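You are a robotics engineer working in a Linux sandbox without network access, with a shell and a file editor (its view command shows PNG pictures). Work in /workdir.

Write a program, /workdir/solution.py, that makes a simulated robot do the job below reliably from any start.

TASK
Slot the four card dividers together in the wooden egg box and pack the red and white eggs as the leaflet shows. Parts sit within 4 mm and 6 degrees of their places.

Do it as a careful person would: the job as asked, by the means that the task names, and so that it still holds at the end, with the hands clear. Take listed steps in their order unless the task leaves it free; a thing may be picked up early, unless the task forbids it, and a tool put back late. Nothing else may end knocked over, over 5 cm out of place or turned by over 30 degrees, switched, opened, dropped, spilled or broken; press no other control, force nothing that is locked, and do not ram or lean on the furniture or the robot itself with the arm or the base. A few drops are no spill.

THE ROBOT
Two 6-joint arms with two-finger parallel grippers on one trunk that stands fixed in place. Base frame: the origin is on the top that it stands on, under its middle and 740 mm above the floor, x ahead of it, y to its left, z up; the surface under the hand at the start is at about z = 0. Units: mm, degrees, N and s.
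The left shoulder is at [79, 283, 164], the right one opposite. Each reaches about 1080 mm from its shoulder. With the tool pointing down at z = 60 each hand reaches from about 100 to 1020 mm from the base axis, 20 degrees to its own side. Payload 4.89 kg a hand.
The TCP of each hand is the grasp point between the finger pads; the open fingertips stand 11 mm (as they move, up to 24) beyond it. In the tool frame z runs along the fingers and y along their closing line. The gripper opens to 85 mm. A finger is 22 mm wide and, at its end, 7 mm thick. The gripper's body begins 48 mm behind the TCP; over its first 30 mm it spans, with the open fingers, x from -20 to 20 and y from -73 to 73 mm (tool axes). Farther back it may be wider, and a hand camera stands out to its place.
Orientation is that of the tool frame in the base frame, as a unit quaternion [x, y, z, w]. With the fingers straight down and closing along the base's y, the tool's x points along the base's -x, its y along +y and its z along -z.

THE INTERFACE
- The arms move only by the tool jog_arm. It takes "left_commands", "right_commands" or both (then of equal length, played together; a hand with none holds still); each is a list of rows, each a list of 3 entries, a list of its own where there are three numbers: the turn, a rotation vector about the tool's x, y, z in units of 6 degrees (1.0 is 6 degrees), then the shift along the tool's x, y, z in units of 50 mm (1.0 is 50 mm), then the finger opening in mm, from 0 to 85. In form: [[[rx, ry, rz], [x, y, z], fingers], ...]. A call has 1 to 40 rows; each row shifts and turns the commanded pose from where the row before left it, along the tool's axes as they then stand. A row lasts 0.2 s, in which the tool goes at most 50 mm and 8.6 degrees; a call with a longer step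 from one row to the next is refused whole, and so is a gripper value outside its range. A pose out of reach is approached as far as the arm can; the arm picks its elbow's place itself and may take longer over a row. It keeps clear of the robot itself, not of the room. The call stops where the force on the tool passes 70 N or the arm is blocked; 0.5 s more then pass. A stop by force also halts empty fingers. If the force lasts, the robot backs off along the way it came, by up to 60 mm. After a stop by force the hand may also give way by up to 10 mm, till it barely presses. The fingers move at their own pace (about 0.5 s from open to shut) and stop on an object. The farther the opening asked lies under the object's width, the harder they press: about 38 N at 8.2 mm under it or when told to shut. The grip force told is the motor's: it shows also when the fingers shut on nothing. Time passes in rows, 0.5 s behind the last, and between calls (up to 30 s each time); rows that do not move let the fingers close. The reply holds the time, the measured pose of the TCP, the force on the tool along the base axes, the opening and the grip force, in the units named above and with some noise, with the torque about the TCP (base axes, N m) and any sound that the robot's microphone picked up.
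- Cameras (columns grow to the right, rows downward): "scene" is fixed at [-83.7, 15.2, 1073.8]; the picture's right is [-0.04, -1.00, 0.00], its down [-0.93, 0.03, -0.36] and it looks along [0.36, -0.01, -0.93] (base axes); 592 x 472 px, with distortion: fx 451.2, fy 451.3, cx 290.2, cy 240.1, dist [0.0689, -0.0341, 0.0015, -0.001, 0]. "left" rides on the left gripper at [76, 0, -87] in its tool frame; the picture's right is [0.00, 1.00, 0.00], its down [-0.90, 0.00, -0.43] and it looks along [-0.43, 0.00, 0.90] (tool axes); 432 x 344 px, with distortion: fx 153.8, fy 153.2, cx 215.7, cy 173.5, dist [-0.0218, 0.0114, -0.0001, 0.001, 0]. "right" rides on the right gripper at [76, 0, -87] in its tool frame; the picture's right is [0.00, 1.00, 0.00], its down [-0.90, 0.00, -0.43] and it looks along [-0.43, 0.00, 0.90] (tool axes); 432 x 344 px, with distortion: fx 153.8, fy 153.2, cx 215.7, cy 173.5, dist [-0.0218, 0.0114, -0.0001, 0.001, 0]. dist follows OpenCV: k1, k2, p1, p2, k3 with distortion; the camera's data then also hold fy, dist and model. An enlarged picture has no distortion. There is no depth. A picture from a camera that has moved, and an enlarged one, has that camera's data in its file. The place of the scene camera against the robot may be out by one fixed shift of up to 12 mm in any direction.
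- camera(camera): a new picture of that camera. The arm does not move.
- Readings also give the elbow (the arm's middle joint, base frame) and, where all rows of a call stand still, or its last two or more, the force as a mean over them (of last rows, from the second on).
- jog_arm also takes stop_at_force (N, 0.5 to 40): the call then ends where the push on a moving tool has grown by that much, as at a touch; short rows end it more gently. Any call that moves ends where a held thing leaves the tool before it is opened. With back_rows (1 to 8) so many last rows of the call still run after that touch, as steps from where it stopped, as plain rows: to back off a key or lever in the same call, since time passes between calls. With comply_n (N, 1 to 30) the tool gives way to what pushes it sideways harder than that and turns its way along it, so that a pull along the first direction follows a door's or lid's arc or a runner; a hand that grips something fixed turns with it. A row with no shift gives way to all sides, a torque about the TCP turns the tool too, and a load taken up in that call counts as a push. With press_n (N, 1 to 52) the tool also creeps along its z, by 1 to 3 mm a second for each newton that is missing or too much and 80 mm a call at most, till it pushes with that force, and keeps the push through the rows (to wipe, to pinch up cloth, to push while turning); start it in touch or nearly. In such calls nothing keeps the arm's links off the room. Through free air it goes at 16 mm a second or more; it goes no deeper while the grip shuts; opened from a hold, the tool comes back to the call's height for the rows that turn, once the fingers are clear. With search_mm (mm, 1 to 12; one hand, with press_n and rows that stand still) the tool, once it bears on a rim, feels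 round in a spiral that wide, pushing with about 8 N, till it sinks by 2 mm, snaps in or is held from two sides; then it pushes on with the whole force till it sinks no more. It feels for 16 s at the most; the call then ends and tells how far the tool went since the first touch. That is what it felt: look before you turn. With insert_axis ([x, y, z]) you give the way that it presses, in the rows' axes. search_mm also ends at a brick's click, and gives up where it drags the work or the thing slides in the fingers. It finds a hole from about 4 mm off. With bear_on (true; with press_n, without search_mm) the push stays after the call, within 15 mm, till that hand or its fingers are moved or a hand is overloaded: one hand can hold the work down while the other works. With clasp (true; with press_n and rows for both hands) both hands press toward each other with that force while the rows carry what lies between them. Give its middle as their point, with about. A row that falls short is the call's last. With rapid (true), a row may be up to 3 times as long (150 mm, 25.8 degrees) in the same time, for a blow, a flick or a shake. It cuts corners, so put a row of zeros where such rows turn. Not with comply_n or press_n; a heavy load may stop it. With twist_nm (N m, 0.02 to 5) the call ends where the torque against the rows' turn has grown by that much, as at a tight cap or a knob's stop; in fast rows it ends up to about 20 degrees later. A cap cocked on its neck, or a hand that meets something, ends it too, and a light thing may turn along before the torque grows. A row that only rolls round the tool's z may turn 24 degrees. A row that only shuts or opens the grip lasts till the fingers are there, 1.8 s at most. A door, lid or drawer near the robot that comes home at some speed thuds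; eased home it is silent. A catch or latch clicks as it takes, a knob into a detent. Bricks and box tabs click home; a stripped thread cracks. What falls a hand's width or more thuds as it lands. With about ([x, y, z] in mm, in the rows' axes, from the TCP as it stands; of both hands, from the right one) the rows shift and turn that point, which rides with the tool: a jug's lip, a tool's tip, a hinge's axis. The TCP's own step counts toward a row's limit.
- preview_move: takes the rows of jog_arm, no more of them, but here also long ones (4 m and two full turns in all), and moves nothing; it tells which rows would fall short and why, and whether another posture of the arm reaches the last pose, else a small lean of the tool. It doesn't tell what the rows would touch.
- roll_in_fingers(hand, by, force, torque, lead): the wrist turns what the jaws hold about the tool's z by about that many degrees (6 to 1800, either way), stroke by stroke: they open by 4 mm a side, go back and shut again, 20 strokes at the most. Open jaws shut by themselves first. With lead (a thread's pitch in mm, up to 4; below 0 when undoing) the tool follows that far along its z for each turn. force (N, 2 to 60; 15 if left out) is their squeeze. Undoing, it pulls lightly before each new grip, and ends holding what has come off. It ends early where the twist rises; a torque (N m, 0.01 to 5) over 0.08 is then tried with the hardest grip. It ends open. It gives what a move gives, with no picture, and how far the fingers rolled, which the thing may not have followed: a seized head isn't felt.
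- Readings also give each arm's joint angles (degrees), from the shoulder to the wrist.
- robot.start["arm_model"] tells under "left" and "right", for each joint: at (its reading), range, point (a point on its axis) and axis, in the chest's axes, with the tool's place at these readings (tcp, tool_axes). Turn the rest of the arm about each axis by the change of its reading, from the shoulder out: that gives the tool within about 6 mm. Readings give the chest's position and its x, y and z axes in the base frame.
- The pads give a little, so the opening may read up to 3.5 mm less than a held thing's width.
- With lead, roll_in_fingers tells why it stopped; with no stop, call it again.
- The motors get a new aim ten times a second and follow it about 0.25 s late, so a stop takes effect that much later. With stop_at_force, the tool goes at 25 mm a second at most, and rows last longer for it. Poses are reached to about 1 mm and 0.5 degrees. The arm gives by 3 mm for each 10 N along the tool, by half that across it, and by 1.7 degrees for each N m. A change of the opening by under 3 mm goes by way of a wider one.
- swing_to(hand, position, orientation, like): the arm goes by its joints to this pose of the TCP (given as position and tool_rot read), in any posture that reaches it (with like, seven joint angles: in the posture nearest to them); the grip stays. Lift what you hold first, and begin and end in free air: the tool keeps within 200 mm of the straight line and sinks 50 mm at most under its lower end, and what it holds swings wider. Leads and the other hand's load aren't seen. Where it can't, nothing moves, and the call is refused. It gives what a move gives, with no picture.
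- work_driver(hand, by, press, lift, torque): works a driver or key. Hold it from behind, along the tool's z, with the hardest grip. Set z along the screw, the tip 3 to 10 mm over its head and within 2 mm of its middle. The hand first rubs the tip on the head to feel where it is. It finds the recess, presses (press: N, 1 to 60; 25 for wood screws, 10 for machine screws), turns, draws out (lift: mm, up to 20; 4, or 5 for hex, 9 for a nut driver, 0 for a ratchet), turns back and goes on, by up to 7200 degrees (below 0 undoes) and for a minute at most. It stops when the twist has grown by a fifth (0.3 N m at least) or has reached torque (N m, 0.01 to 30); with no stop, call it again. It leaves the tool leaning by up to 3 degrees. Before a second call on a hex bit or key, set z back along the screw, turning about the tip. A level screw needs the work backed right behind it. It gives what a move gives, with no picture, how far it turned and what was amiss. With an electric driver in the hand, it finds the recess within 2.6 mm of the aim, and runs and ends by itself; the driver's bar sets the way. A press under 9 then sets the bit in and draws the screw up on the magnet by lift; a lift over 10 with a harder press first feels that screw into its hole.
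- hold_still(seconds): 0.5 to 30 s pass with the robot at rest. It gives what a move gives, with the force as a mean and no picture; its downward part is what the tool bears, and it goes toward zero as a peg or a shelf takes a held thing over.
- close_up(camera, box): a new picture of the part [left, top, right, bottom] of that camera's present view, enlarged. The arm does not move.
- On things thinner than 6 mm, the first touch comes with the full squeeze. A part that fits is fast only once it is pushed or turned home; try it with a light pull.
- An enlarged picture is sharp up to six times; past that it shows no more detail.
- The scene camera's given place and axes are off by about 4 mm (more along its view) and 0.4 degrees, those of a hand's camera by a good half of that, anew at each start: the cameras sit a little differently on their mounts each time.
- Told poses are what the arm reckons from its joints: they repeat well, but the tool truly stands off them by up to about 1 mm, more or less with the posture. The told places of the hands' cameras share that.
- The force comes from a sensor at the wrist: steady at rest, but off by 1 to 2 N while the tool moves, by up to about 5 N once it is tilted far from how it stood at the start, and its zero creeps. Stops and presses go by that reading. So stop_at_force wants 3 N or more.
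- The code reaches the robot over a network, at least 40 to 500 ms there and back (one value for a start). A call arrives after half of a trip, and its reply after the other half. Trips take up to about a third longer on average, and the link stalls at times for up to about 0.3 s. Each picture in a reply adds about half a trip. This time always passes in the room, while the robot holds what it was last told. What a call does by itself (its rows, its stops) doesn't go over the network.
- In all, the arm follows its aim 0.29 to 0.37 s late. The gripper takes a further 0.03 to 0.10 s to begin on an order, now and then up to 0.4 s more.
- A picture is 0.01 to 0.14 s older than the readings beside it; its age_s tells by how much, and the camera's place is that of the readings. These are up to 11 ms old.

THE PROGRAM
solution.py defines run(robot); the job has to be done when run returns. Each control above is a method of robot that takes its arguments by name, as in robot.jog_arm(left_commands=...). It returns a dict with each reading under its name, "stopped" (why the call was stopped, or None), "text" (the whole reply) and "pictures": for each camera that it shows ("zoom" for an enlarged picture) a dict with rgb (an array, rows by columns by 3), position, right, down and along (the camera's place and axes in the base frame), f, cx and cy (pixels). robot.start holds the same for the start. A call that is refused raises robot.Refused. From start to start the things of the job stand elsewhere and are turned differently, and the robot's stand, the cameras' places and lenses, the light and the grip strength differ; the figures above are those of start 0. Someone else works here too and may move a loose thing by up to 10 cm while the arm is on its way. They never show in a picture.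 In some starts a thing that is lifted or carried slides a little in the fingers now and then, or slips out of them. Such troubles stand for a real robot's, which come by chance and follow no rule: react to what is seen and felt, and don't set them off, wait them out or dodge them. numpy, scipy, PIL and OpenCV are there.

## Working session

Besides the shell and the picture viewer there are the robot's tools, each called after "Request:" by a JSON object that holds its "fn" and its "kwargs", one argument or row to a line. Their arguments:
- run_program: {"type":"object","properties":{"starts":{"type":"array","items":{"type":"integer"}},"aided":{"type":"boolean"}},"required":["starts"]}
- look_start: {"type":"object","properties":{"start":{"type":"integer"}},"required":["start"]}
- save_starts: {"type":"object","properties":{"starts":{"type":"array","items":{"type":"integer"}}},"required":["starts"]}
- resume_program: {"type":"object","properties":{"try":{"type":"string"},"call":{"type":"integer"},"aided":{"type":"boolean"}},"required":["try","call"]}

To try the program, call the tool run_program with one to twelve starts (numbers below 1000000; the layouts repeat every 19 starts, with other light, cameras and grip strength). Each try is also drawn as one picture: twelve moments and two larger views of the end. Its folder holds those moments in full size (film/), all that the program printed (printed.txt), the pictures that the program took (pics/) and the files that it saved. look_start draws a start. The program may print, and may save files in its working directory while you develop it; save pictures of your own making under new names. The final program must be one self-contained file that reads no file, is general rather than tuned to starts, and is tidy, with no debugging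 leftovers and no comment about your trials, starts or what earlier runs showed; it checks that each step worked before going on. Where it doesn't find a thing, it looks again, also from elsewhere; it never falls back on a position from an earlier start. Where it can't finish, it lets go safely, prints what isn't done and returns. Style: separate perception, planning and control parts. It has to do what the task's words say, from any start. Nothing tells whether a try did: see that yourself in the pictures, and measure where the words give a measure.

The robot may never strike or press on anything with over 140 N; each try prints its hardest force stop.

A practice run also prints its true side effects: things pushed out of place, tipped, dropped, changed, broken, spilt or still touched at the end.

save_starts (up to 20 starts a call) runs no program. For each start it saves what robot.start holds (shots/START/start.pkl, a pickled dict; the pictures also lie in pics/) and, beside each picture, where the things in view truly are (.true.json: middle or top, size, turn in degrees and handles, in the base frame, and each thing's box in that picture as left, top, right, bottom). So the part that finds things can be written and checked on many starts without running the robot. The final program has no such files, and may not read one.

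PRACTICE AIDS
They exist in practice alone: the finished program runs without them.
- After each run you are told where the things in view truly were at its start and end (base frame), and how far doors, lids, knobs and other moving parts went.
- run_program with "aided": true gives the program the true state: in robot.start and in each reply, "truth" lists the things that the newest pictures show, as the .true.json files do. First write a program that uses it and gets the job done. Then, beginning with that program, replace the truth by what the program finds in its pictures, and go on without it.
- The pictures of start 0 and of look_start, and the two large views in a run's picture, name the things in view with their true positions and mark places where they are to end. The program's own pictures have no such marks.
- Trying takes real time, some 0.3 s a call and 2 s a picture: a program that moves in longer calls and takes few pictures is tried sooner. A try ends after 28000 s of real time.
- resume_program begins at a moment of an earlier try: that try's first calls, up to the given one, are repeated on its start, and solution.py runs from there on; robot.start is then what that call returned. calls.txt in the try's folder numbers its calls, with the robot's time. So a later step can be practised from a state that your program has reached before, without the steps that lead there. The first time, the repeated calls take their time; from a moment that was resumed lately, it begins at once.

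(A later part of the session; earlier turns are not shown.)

View /workdir/tmp/m0.png

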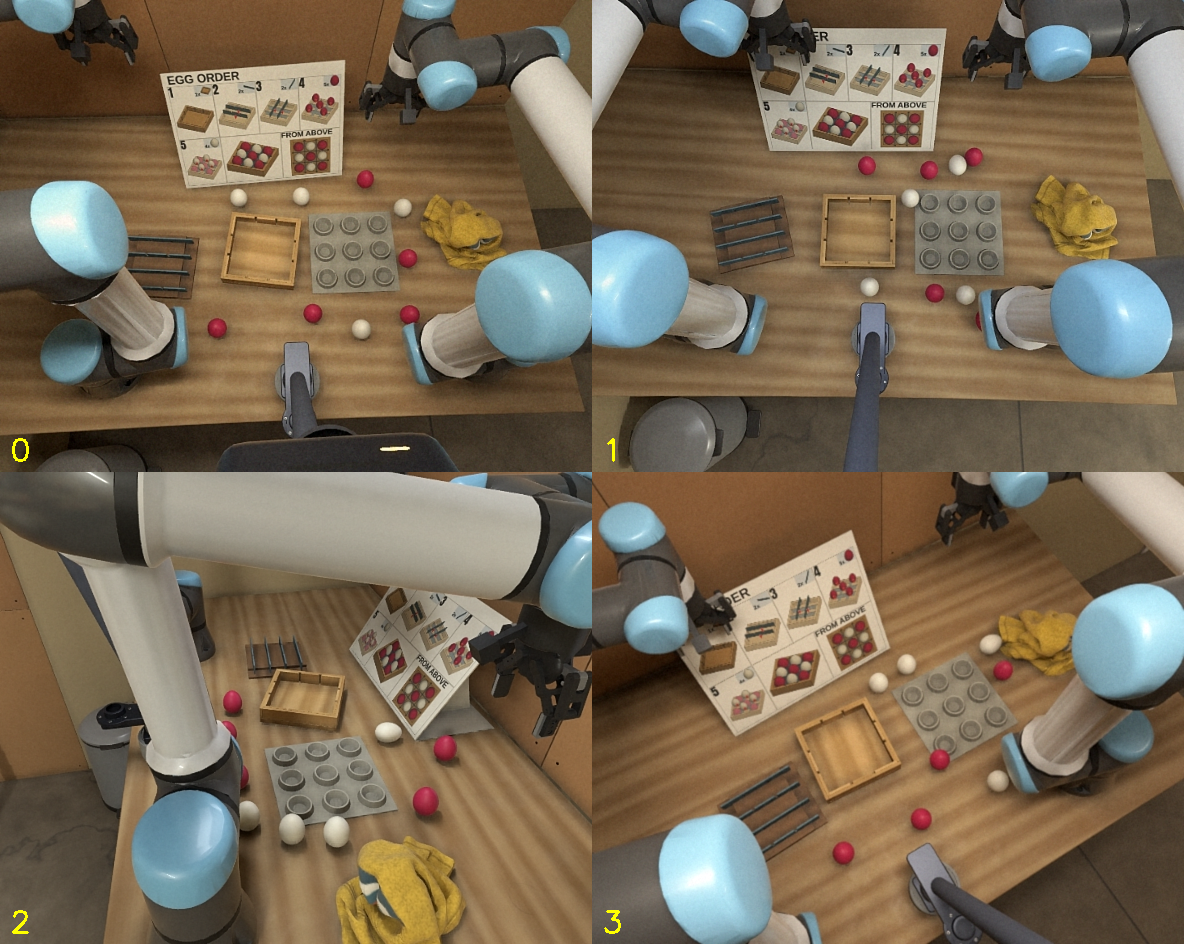

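View /workdir/tmp/m1.png

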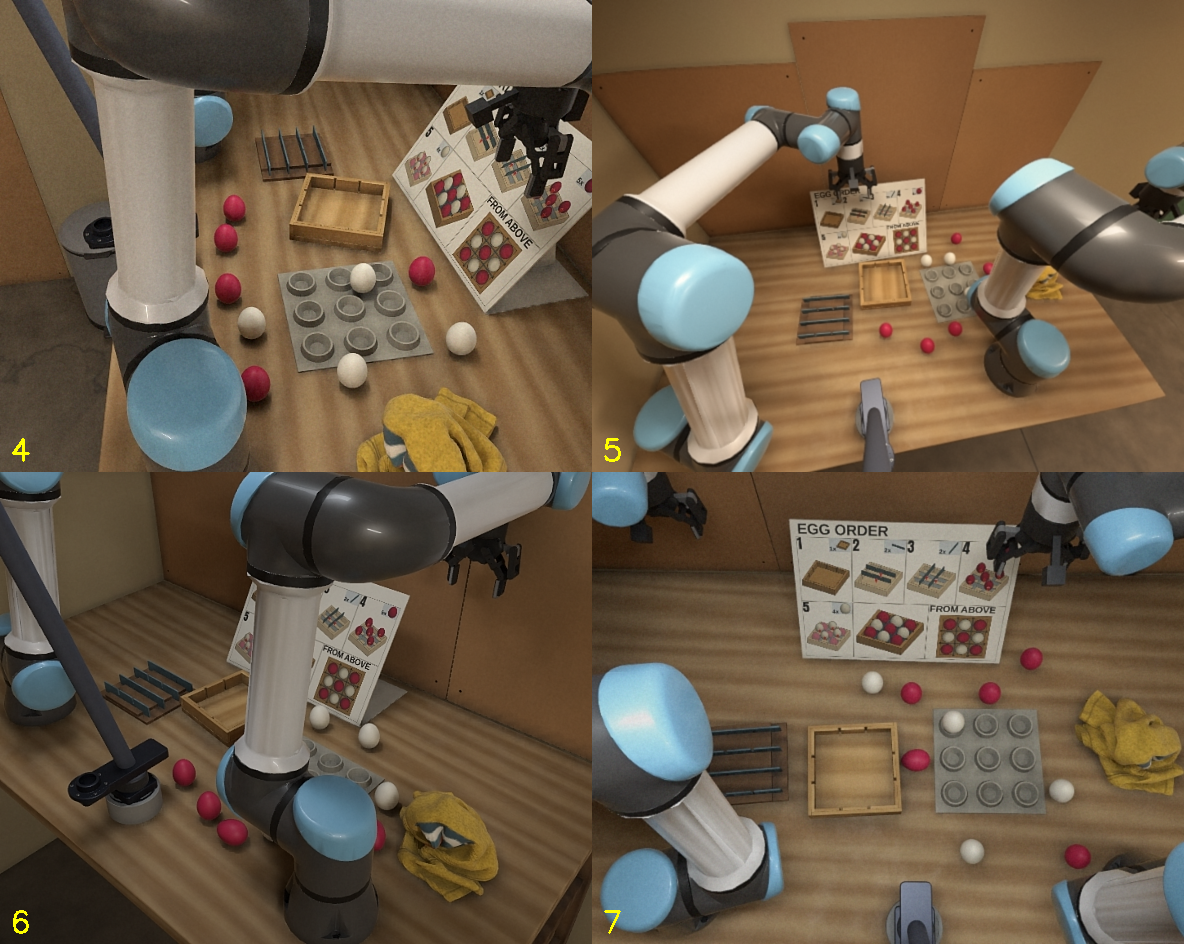

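View /workdir/tmp/m2.png

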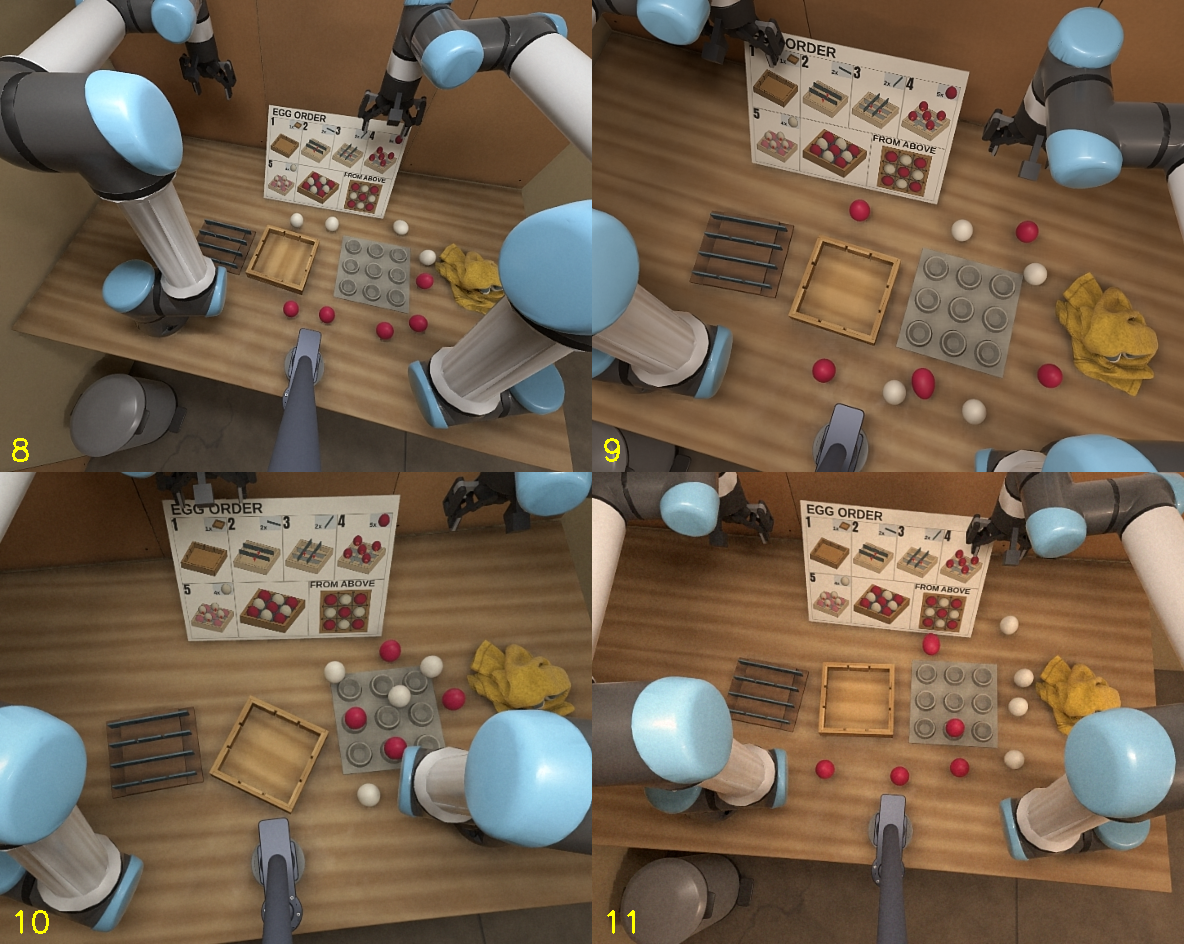

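View /workdir/tmp/m3.png

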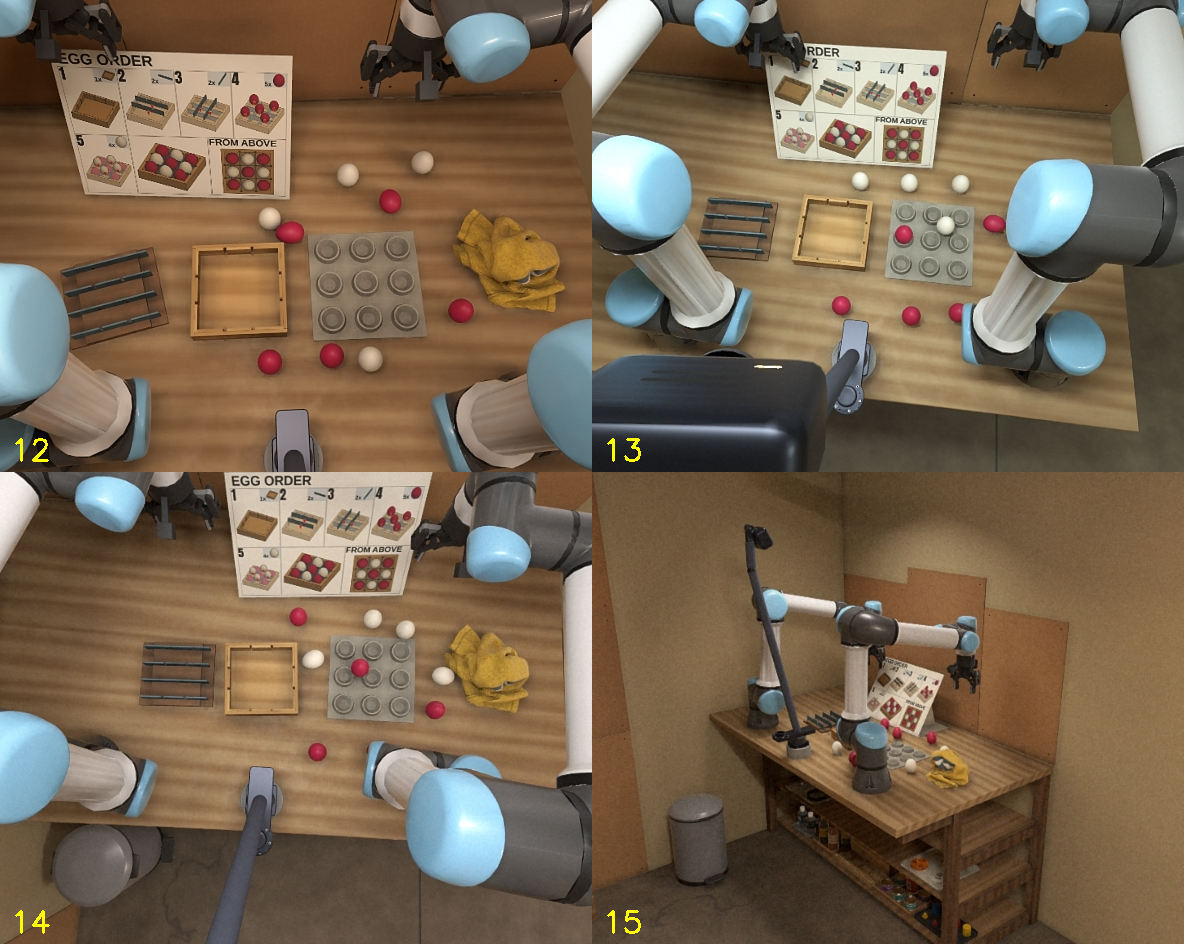

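View /workdir/tmp/m4.png

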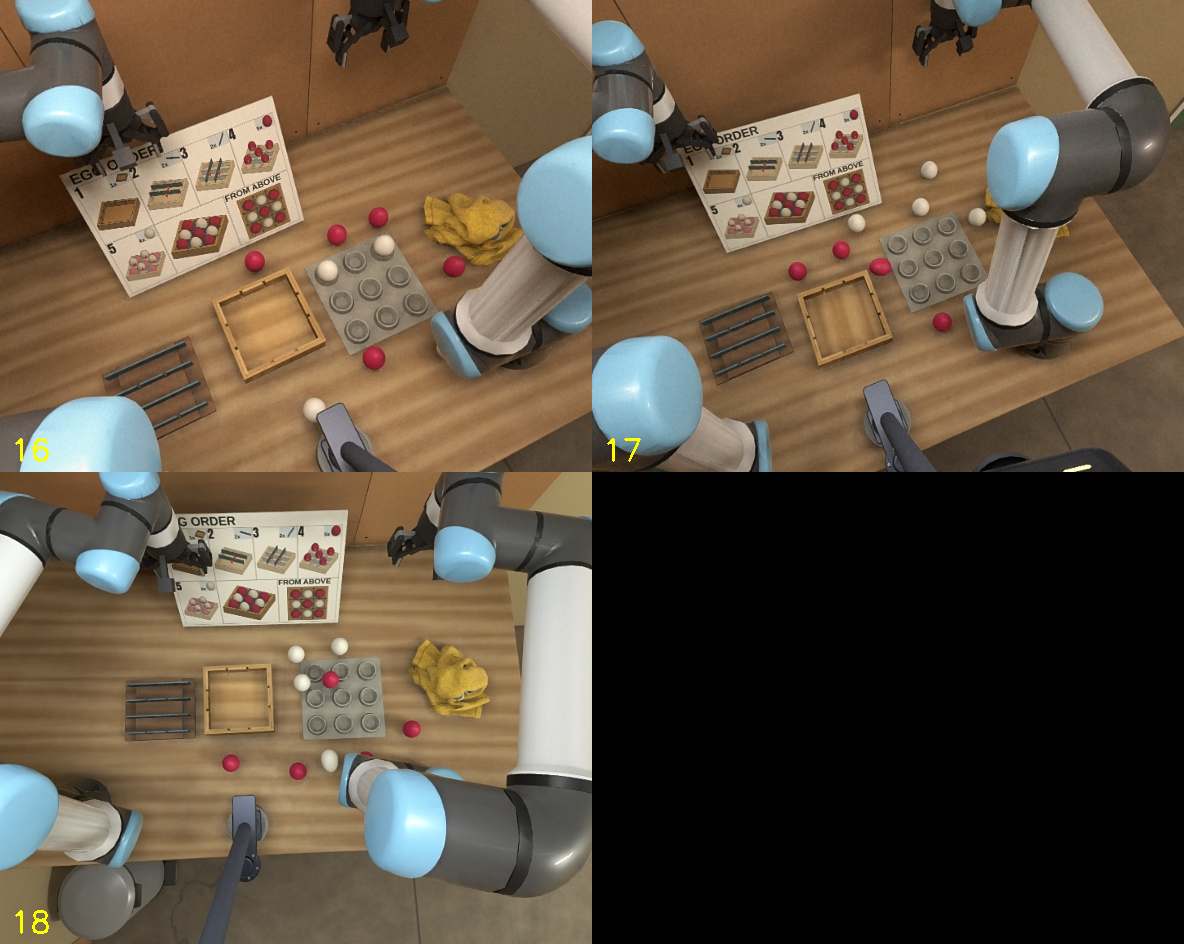

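```bash
cd /workdir; cat > base_explore.py <<'EOF'
import numpy as np, pickle
from scipy.spatial.transform import Rotation as Rot
def down(yaw=0, tilt=0):
    return (Rot.from_euler('z',yaw,degrees=True)*Rot.from_quat([0,1,0,0])*Rot.from_euler('y',tilt,degrees=True))
class Arm:
    def __init__(s, robot, side):
        s.r=robot; s.side=side; s.read(robot.start); s.open=85
    def read(s,rep):
        s.rep=rep; s.p=np.array(rep[s.side+'_position'],float); s.R=Rot.from_quat(rep[s.side+'_tool_rot'])
    def go(s,p,R=None,step=45,turn=8,fingers=None,**kw):
        p=np.array(p,float); R=s.R if R is None else R
        if fingers is not None: s.open=fingers
        rv=(s.R.inv()*R).as_rotvec(degrees=True)
        n=int(max(1,np.ceil(np.linalg.norm(p-s.p)/step),np.ceil(np.linalg.norm(rv)/turn)))
        rows=[];Rc=s.R;d=(p-s.p)/n
        for i in range(n):
            rows.append([list(rv/n/6),list(Rc.inv().apply(d)/50),s.open]); Rc=Rc*Rot.from_rotvec(rv/n,degrees=True)
        for k in range(0,n,40):
            rep=s.r.jog_arm(**{s.side+'_commands':rows[k:k+40]},**kw)
            s.read(rep)
            if rep['stopped']: break
        print(s.side,'go',p,'->',s.p,np.round((s.R.inv()*R).as_rotvec(degrees=True),2),rep['stopped'],rep['t'],list(rep['pictures']))
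        return rep
EOF
cat base_explore.py > solution.py; cat >> solution.py <<'EOF'
def run(robot):
    print(robot.start.keys())
    robot.close_up(camera='scene',box=[40,40,180,150])
    robot.close_up(camera='scene',box=[160,40,300,150])
    robot.close_up(camera='scene',box=[60,110,180,205])
    robot.close_up(camera='scene',box=[170,110,290,205])
    L=Arm(robot,'left'); R=Arm(robot,'right')
    rep=L.go([330,330,250],down(0,25.5)); print(rep['text']); print(rep.get('truth'))
    rep=robot.camera(camera='left'); print(rep['text']); print(rep.get('truth'))
    rep=L.go([330,330,120],down(0,0))
    robot.camera(camera='left')
    rep=robot.close_up(camera='left',box=[108,60,324,232]); print(rep['text']); print({k:v for k,v in rep['pictures']['zoom'].items() if k!='rgb'}, rep['pictures']['zoom']['rgb'].shape)
    L.go([330,90,120],down(0,0))
    robot.camera(camera='left')
    robot.close_up(camera='left',box=[108,40,324,212])
    robot.close_up(camera='left',box=[160,140,232,197])
    robot.close_up(camera='left',box=[110,80,182,137])
    L.go([330,90,120],down(0,25.5))
    robot.camera(camera='left')
    robot.close_up(camera='left',box=[108,87,324,259])
    robot.close_up(camera='left',box=[108,87,324,140])
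    robot.camera(camera='scene')
EOF
```

```text
(no output)
```

Request:
{"fn": "run_program", "kwargs": {
  "starts": [12],
  "aided": true
}}

```text
start 12: the program ran to its end; ended at 12 s after 19 calls; force stops 0; side effects: none; picture: runs/003_start12/film.png
truly, at the start (base frame, mm): wooden egg box middle [302.0, 90.0, 21.0], turned -90.0 degrees; card divider middle [244.0, 317.0, 22.0], turned -76.0 degrees; card divider middle [285.0, 327.0, 22.0], turned -76.0 degrees; card divider middle [326.0, 337.0, 22.0], turned -76.0 degrees; card divider middle [367.0, 346.0, 22.0], turned -76.0 degrees; red salted egg middle [171.0, -78.0, 29.0], turned -21.0 degrees; red salted egg middle [246.0, -326.0, 29.0], turned -94.0 degrees; red salted egg middle [164.0, 35.0, 29.0], turned 53.0 degrees; red salted egg middle [481.0, -219.0, 21.0], turned 73.0 degrees; red salted egg middle [418.0, -11.0, 20.0], turned -179.0 degrees; white boiled egg middle [540.0, -136.0, 29.0], turned -36.0 degrees; white boiled egg middle [447.0, 28.0, 29.0], turned 82.0 degrees; white boiled egg middle [162.0, -148.0, 29.0], turned 83.0 degrees; white boiled egg middle [563.0, -293.0, 29.0], turned -26.0 degrees; egg leaflet middle [608.0, 189.0, 133.0], turned -94.0 degrees; pulp egg tray middle [312.0, -155.0, 8.0], turned -90.0 degrees
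truly, at the end (base frame, mm): wooden egg box middle [302.0, 90.0, 21.0], turned -90.0 degrees; card divider middle [244.0, 317.0, 22.0], turned -76.0 degrees; card divider middle [285.0, 327.0, 22.0], turned -76.0 degrees; card divider middle [326.0, 337.0, 22.0], turned -76.0 degrees; card divider middle [367.0, 346.0, 22.0], turned -76.0 degrees; red salted egg middle [171.0, -78.0, 29.0], turned -21.0 degrees; red salted egg middle [246.0, -326.0, 29.0], turned -94.0 degrees; red salted egg middle [164.0, 35.0, 29.0], turned 53.0 degrees; red salted egg middle [481.0, -219.0, 21.0], turned 73.0 degrees; red salted egg middle [418.0, -11.0, 20.0], turned -179.0 degrees; white boiled egg middle [540.0, -136.0, 29.0], turned -36.0 degrees; white boiled egg middle [447.0, 28.0, 29.0], turned 82.0 degrees; white boiled egg middle [162.0, -148.0, 29.0], turned 83.0 degrees; white boiled egg middle [563.0, -293.0, 29.0], turned -26.0 degrees; divider block middle [305.0, 332.0, 8.0], turned -76.0 degrees; pulp egg tray middle [312.0, -155.0, 8.0], turned -90.0 degrees
ame': 'card divider', 'centre': [285.0, 327.0, 22.0], 'size': [161.0, 3.0, 28.0], 'yaw': -76.0, 'tilt': 180, 'foot_top_z': [8.0, 36.0]}, {'name': 'card divider', 'centre': [326.0, 337.0, 22.0], 'size': [161.0, 3.0, 28.0], 'yaw': -76.0, 'tilt': 0, 'foot_top_z': [8.0, 36.0]}, {'name': 'card divider', 'centre': [367.0, 346.0, 22.0], 'size': [161.0, 3.0, 28.0], 'yaw': -76.0, 'tilt': 180, 'foot_top_z': [8.0, 36.0]}, {'name': 'red salted egg', 'centre': [171.0, -78.0, 29.0], 'size': [43.0, 41.0, 58.0], 'yaw': -21.0, 'tilt': 0, 'foot_top_z': [0.0, 58.0]}, {'name': 'red salted egg', 'centre': [246.0, -326.0, 29.0], 'size': [43.0, 41.0, 58.0], 'yaw': -94.0, 'tilt': 0, 'foot_top_z': [0.0, 58.0]}, {'name': 'red salted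 egg', 'centre': [164.0, 35.0, 29.0], 'size': [43.0, 41.0, 58.0], 'yaw': 53.0, 'tilt': 0, 'foot_top_z': [0.0, 58.0]}, {'name': 'red salted egg', 'centre': [481.0, -219.0, 21.0], 'size': [43.0, 41.0, 58.0], 'yaw': 73.0, 'tilt': 115, 'foot_top_z': [-18.0, 60.0]}, {'name': 'red salted egg', 'centre': [418.0, -11.0, 20.0], 'size': [43.0, 41.0, 58.0], 'yaw': -179.0, 'tilt': 91, 'foot_top_z': [-7.0, 48.0]}, {'name': 'white boiled egg', 'centre': [540.0, -136.0, 29.0], 'size': [43.0, 41.0, 58.0], 'yaw': -36.0, 'tilt': 0, 'foot_top_z': [0.0, 58.0]}, {'name': 'white boiled egg', 'centre': [447.0, 28.0, 29.0], 'size': [43.0, 41.0, 58.0], 'yaw': 82.0, 'tilt': 0, 'foot_top_z': [0.0, 58.0]}, {'name': 'white boiled egg', 'centre': [162.0, -148.0, 29.0], 'size': [43.0, 41.0, 58.0], 'yaw': 83.0, 'tilt': 0, 'foot_top_z': [0.0, 58.0]}, {'name': 'white boiled egg', 'centre': [563.0, -293.0, 29.0], 'size': [43.0, 41.0, 58.0], 'yaw': -26.0, 'tilt': 0, 'foot_top_z': [0.0, 58.0]}, {'name': 'divider block', 'centre': [305.0, 332.0, 8.0], 'size': [180.0, 160.0, 16.0], 'yaw': -76.0, 'tilt': 0, 'foot_top_z': [0.0, 16.0]}, {'name': 'egg leaflet', 'centre': [608.0, 189.0, 133.0], 'size': [420.0, 193.0, 265.0], 'yaw': -94.0, 'tilt': 0, 'foot_top_z': [0.0, 265.0]}]
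left go [330. 330. 120.] -> [329.7 329.  120.8] [ 0.11 -0.34  0.11] None 5.2 []
1.96 times; it has an f, cx and cy of its own
{'position': array([254.5, 329.5, 208.1]), 'right': array([-0.0019,  1.    ,  0.0014]), 'down': array([0.9044, 0.0011, 0.4268]), 'along': array([ 0.4268,  0.0021, -0.9044]), 'f': 302.0, 'cx': 216.0, 'cy': 226.3, 'age_s': 0.113} (343, 432, 3)
left go [330.  90. 120.] -> [329.3  90.1 120.2] [ 0.    0.23 -0.34] None 7.8 []
left go [330.  90. 120.] -> [329.7  90.5 120.2] [-0.14  0.21  0.09] None 10.6 []
```

```bash
cd /workdir; ls runs/003_start12 runs/003_start12/pics; cut -c1-300 runs/003_start12/printed.txt; cat runs/003_start12/calls.txt | cut -c1-200; cat > mont.py <<'EOF'
import sys,cv2,numpy as np
def mont(files,out,cols=3,scale=1.0):
    ims=[cv2.imread(f) if isinstance(f,str) else f for f in files]
    ims=[cv2.resize(i,None,fx=scale,fy=scale,interpolation=cv2.INTER_CUBIC if scale>1 else cv2.INTER_AREA) for i in ims]
    h=max(i.shape[0] for i in ims);w=max(i.shape[1] for i in ims)
    rows=(len(ims)+cols-1)//cols
    M=np.zeros((rows*h,cols*w,3),np.uint8)
    for k,i in enumerate(ims):
        M[k//cols*h:k//cols*h+i.shape[0],k%cols*w:k%cols*w+i.shape[1]]=i
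        if isinstance(files[k],str): cv2.putText(M,files[k].split('/')[-1][:-4],(k%cols*w+3,k//cols*h+12),0,0.4,(0,255,255),1)
    cv2.imwrite(out,M)
if __name__=='__main__':
    mont(sys.argv[4:],sys.argv[1],int(sys.argv[2]),float(sys.argv[3]))
EOF
python3 mont.py tmp/a.png 2 1 $(ls runs/003_start12/pics/*zoom*.png | head -4); python3 mont.py tmp/b.png 3 1.2 $(ls runs/003_start12/pics/*.png | tail -11)
```

```text
runs/003_start12:
calls.txt
film
film.png
pics
printed.txt
solution.py

runs/003_start12/pics:
000_left.json
000_left.png
000_right.json
000_right.png
000_scene.json
000_scene.png
001_zoom.json
001_zoom.png
002_zoom.json
002_zoom.png
003_zoom.json
003_zoom.png
004_zoom.json
004_zoom.png
006_left.json
006_left.png
009_left.json
009_left.png
010_zoom.json
010_zoom.png
012_left.json
012_left.png
013_zoom.json
013_zoom.png
014_zoom.json
014_zoom.png
015_zoom.json
015_zoom.png
018_left.json
018_left.png
019_zoom.json
019_zoom.png
020_zoom.json
020_zoom.png
021_scene.json
021_scene.png
dict_keys(['stopped', 'text', 't', 'left_position', 'left_tool_rot', 'left_wrist_force', 'left_torque', 'left_opening', 'left_finger_force', 'left_joint angles', 'left_elbow', 'right_position', 'right_tool_rot', 'right_wrist_force', 'right_torque', 'right_opening', 'right_finger_force', 'right_joint
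left go [330. 330. 250.] -> [329.8 330.7 249.6] [0.09 0.09 0.14] None 3.3 []
t: 3.3
left_position: [329.8, 330.7, 249.6]
left_tool_rot: [-0.001, 0.976, 0.001, -0.22]
left_wrist_force: [1.4, 0.8, 1.7]
left_torque: [-0.1, 0.1, 0.04]
left_opening: 85.2
left_finger_force: 0.1
left_joint angles: [-6.9, -16.0, 0.0, 115.0, 73.8, 93.0, -6.2]
left_elbow: [-56.0, 398.8, 572.9]
right_position: [527.3, -192.3, 335.4]
right_tool_rot: [-0.001, 1.0, 0.001, -0.001]
right_wrist_force: [-0.2, -0.2, -0.2]
right_torque: [0.02, -0.02, -0.01]
right_opening: 85.2
right_finger_force: 0.1
right_joint angles: [11.0, 1.4, 0.0, 90.2, 91.6, 89.9, 10.9]
right_elbow: [69.0, -411.0, 589.1]
left joints allow a turn about the tool's z of: [160.0, -180.0]
chest position: [0.1, 0.2, 163.9]
chest axes: [[1.0, 0.0001, 0.0], [-0.0001, 1.0, 0.0], [0.0, 0.0, 1.0]]
[{'name': 'wooden egg box', 'centre': [302.0, 90.0, 21.0], 'size': [177.0, 177.0, 42.0], 'yaw': -90.0, 'tilt': 0, 'foot_top_z': [0.0, 42.0]}, {'name': 'card divider', 'centre': [244.0, 317.0, 22.0], 'size': [161.0, 3.0, 28.0], 'yaw': -76.0, 'tilt': 0, 'foot_top_z': [8.0, 36.0]}, {'name': 'card divid
taken
[{'name': 'wooden egg box', 'centre': [302.0, 90.0, 21.0], 'size': [177.0, 177.0, 42.0], 'yaw': -90.0, 'tilt': 0, 'foot_top_z': [0.0, 42.0]}, {'name': 'card divider', 'centre': [244.0, 317.0, 22.0], 'size': [161.0, 3.0, 28.0], 'yaw': -76.0, 'tilt': 0, 'foot_top_z': [8.0, 36.0]}, {'name': 'card divid
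left go [330. 330. 120.] -> [329.7 329.  120.8] [ 0.11 -0.34  0.11] None 5.2 []
1.96 times; it has an f, cx and cy of its own
{'position': array([254.5, 329.5, 208.1]), 'right': array([-0.0019,  1.    ,  0.0014]), 'down': array([0.9044, 0.0011, 0.4268]), 'along': array([ 0.4268,  0.0021, -0.9044]), 'f': 302.0, 'cx': 216.0, 'cy': 226.3, 'age_s': 0.113} (343, 432, 3)
left go [330.  90. 120.] -> [329.3  90.1 120.2] [ 0.    0.23 -0.34] None 7.8 []
left go [330.  90. 120.] -> [329.7  90.5 120.2] [-0.14  0.21  0.09] None 10.6 []
1 0.1 s close_up
2 0.4 s close_up
3 0.7 s close_up
4 1.0 s close_up
5 3.3 s jog_arm
6 3.5 s camera
7 5.2 s jog_arm
8 5.4 s camera
9 5.7 s close_up
10 7.8 s jog_arm
11 8.0 s camera
12 8.3 s close_up
13 8.6 s close_up
14 8.9 s close_up
15 10.6 s jog_arm
16 10.8 s camera
17 11.1 s close_up
18 11.4 s close_up
19 11.7 s camera
```

View /workdir/tmp/a.png

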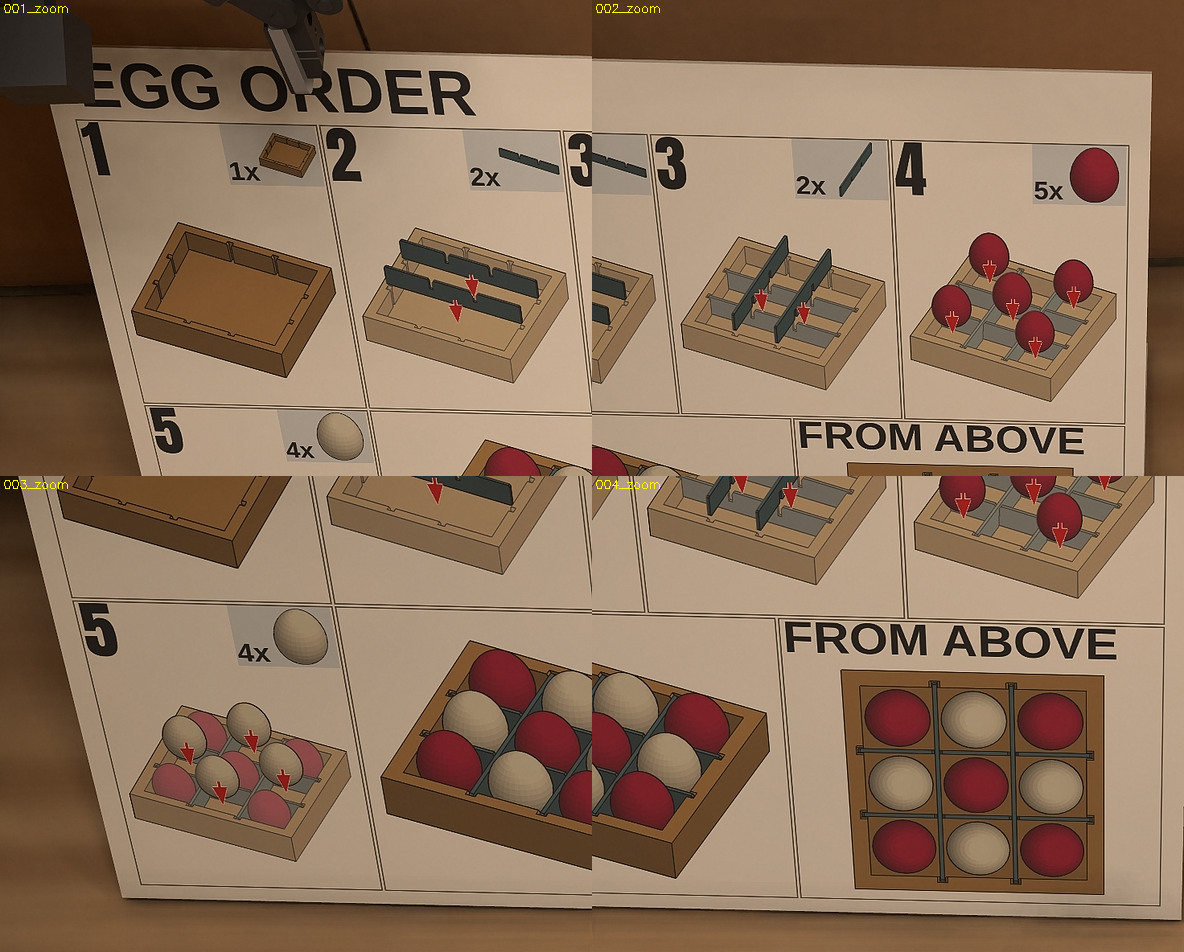

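View /workdir/tmp/b.png

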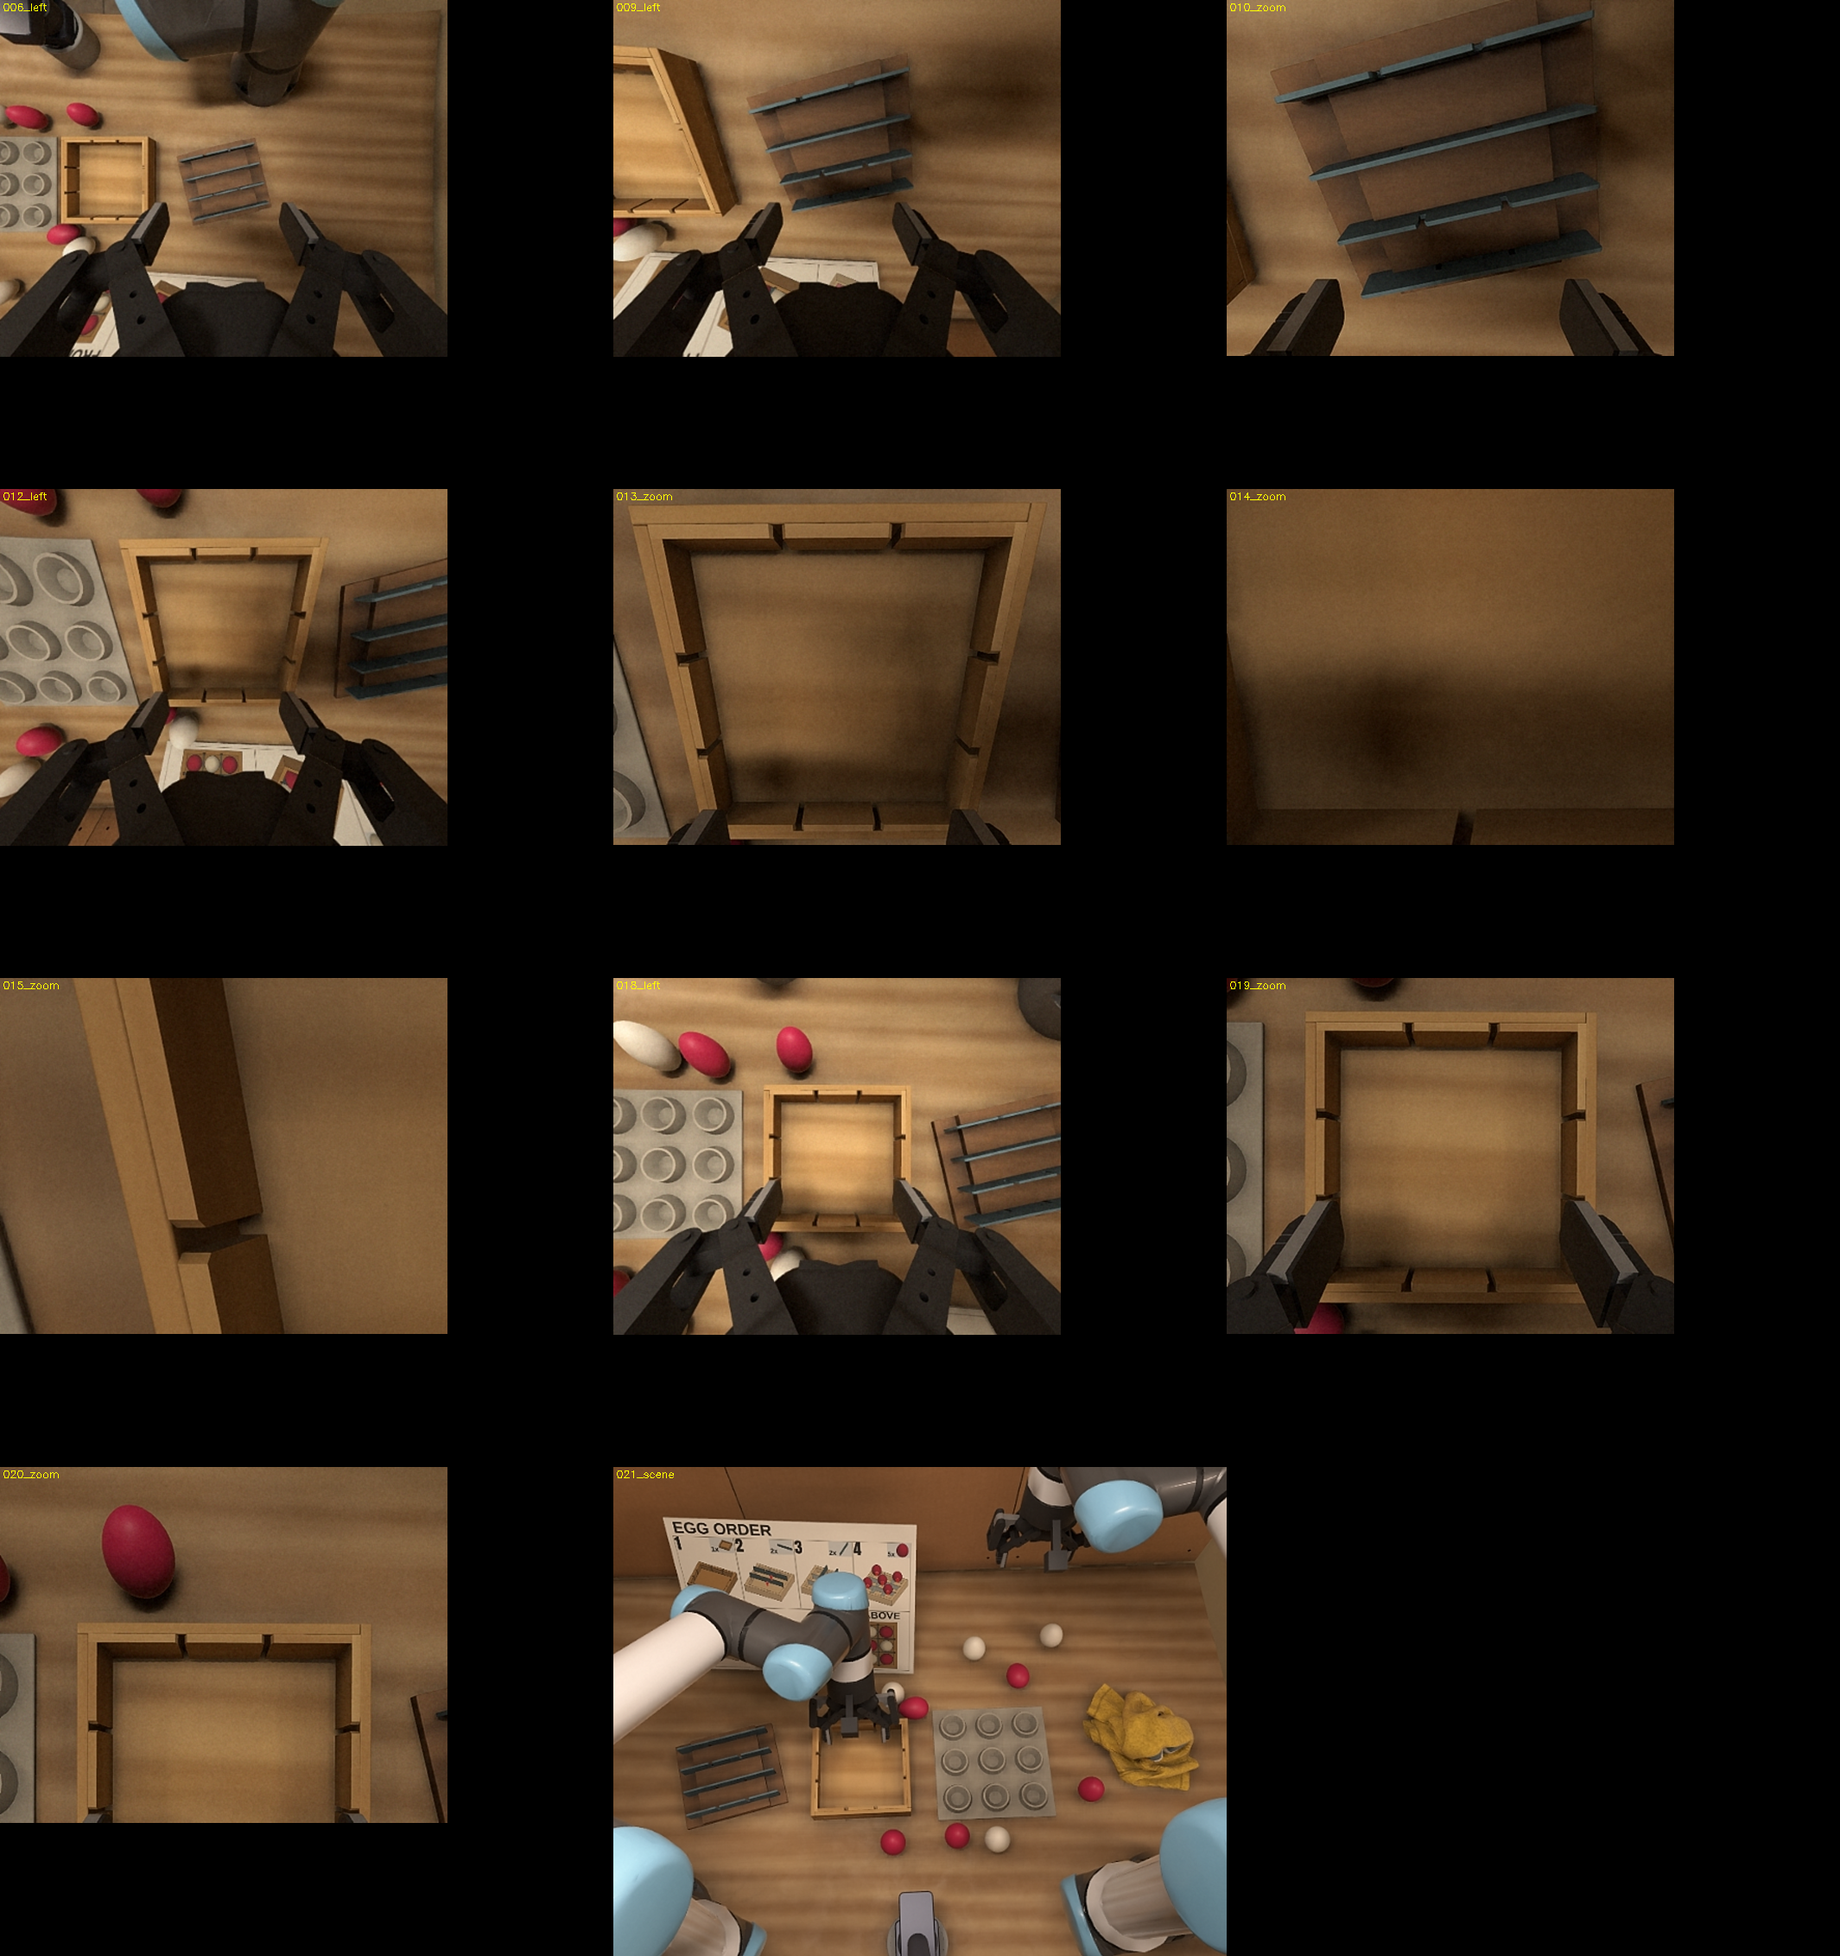

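```bash
cd /workdir; cat base_explore.py > solution.py; cat >> solution.py <<'EOF'
def zoom_at(robot,side,P,z,pic=None):
    pic=pic or robot.camera(camera=side)['pictures'][side]
    d=np.array(P)-pic['position']; u=pic['cx']+pic['f']*d@pic['right']/(d@pic['along']); v=pic['cy']+pic['f']*d@pic['down']/(d@pic['along'])
    w,h=216/z,172/z
    u=np.clip(u,w,432-w);v=np.clip(v,h,344-h)
    robot.close_up(camera=side,box=[u-w,v-h,u+w,v+h]); return pic
def run(robot):
    L=Arm(robot,'left'); R=Arm(robot,'right')
    def show(rep,s='left',tag=''):
        print(tag,rep['t'],rep[s+'_position'],rep[s+'_tool_rot'],rep[s+'_wrist_force'],rep[s+'_torque'],rep[s+'_opening'],rep[s+'_finger_force'],rep['stopped'])
    L.go([330,90,300],down(0,0)); L.go([370,90,70],down(0,0))
    for i in range(3): show(robot.jog_arm(left_commands=[[[0,0,0],[0,0,0],85]]),tag='zero')
    show(robot.hold_still(seconds=1),tag='hold')
    for i in range(4): show(robot.jog_arm(left_commands=[[[0,0,0],[0.006,0.006,0],85]]),tag='+.3')
    for i in range(6): show(robot.jog_arm(left_commands=[[[0,0,0],[-0.006,-0.006,0],85]]),tag='-.3')
    for i in range(2): show(robot.jog_arm(left_commands=[[[0,0,0],[0.1,0.1,0],85]]),tag='+5')
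    for i in range(2): show(robot.jog_arm(left_commands=[[[0,0,0],[-0.1,-0.1,0],85]]),tag='-5')
    pic=zoom_at(robot,'left',[302-27,90+80,35],6)
    zoom_at(robot,'left',[302+80,90+27,30],6,pic)
    L.read(robot.hold_still(seconds=.5))
    L.go([370,117,70],down(0,0))
    zoom_at(robot,'left',[302+80,90+27,28],6)
    L.go([370,117,120],down(0,0))
    # divider
    L.go([244,317,120],down(-76,0),fingers=30)
    L.go([244,317,70],down(-76,0))
    pic=zoom_at(robot,'left',[244,317,36],2)
    L.go([244,317,42],down(-76,0),step=10)
    show(robot.jog_arm(left_commands=[[[0,0,0],[0,0,0],0]]),tag='grip')
    L.open=0
    show(L.go([244,317,120],down(-76,0),step=10))
    pic=zoom_at(robot,'left',[244,317,114],2)
    L.go([300,100,160],down(0,0))
    R.go([300,-200,300],down(90,0))
    R.go([300,-20,170],down(90,-64.5))
    pic=zoom_at(robot,'right',[300,100,150],2)
    zoom_at(robot,'right',[300,100,145],6,pic)
    zoom_at(robot,'right',[355,100,140],6,pic)
    R.go([300,-100,200],down(0,0))
    R.go([440,-136,60],down(0,-40))
    zoom_at(robot,'right',[540,-136,29],5)
    R.go([440,-136,160],down(0,0))
    R.go([481+40,-219,100],down(0,0))
    zoom_at(robot,'right',[481,-219,21],6)
    R.go([563+76,-293,100],down(0,0))
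    zoom_at(robot,'right',[563,-293,29],6)
    R.go([418+40,-100,100],down(0,0))
    R.go([418+40,-100,100],down(0,0))
    zoom_at(robot,'right',[418,-11,20],6)
EOF
```

```text
(no output)
```

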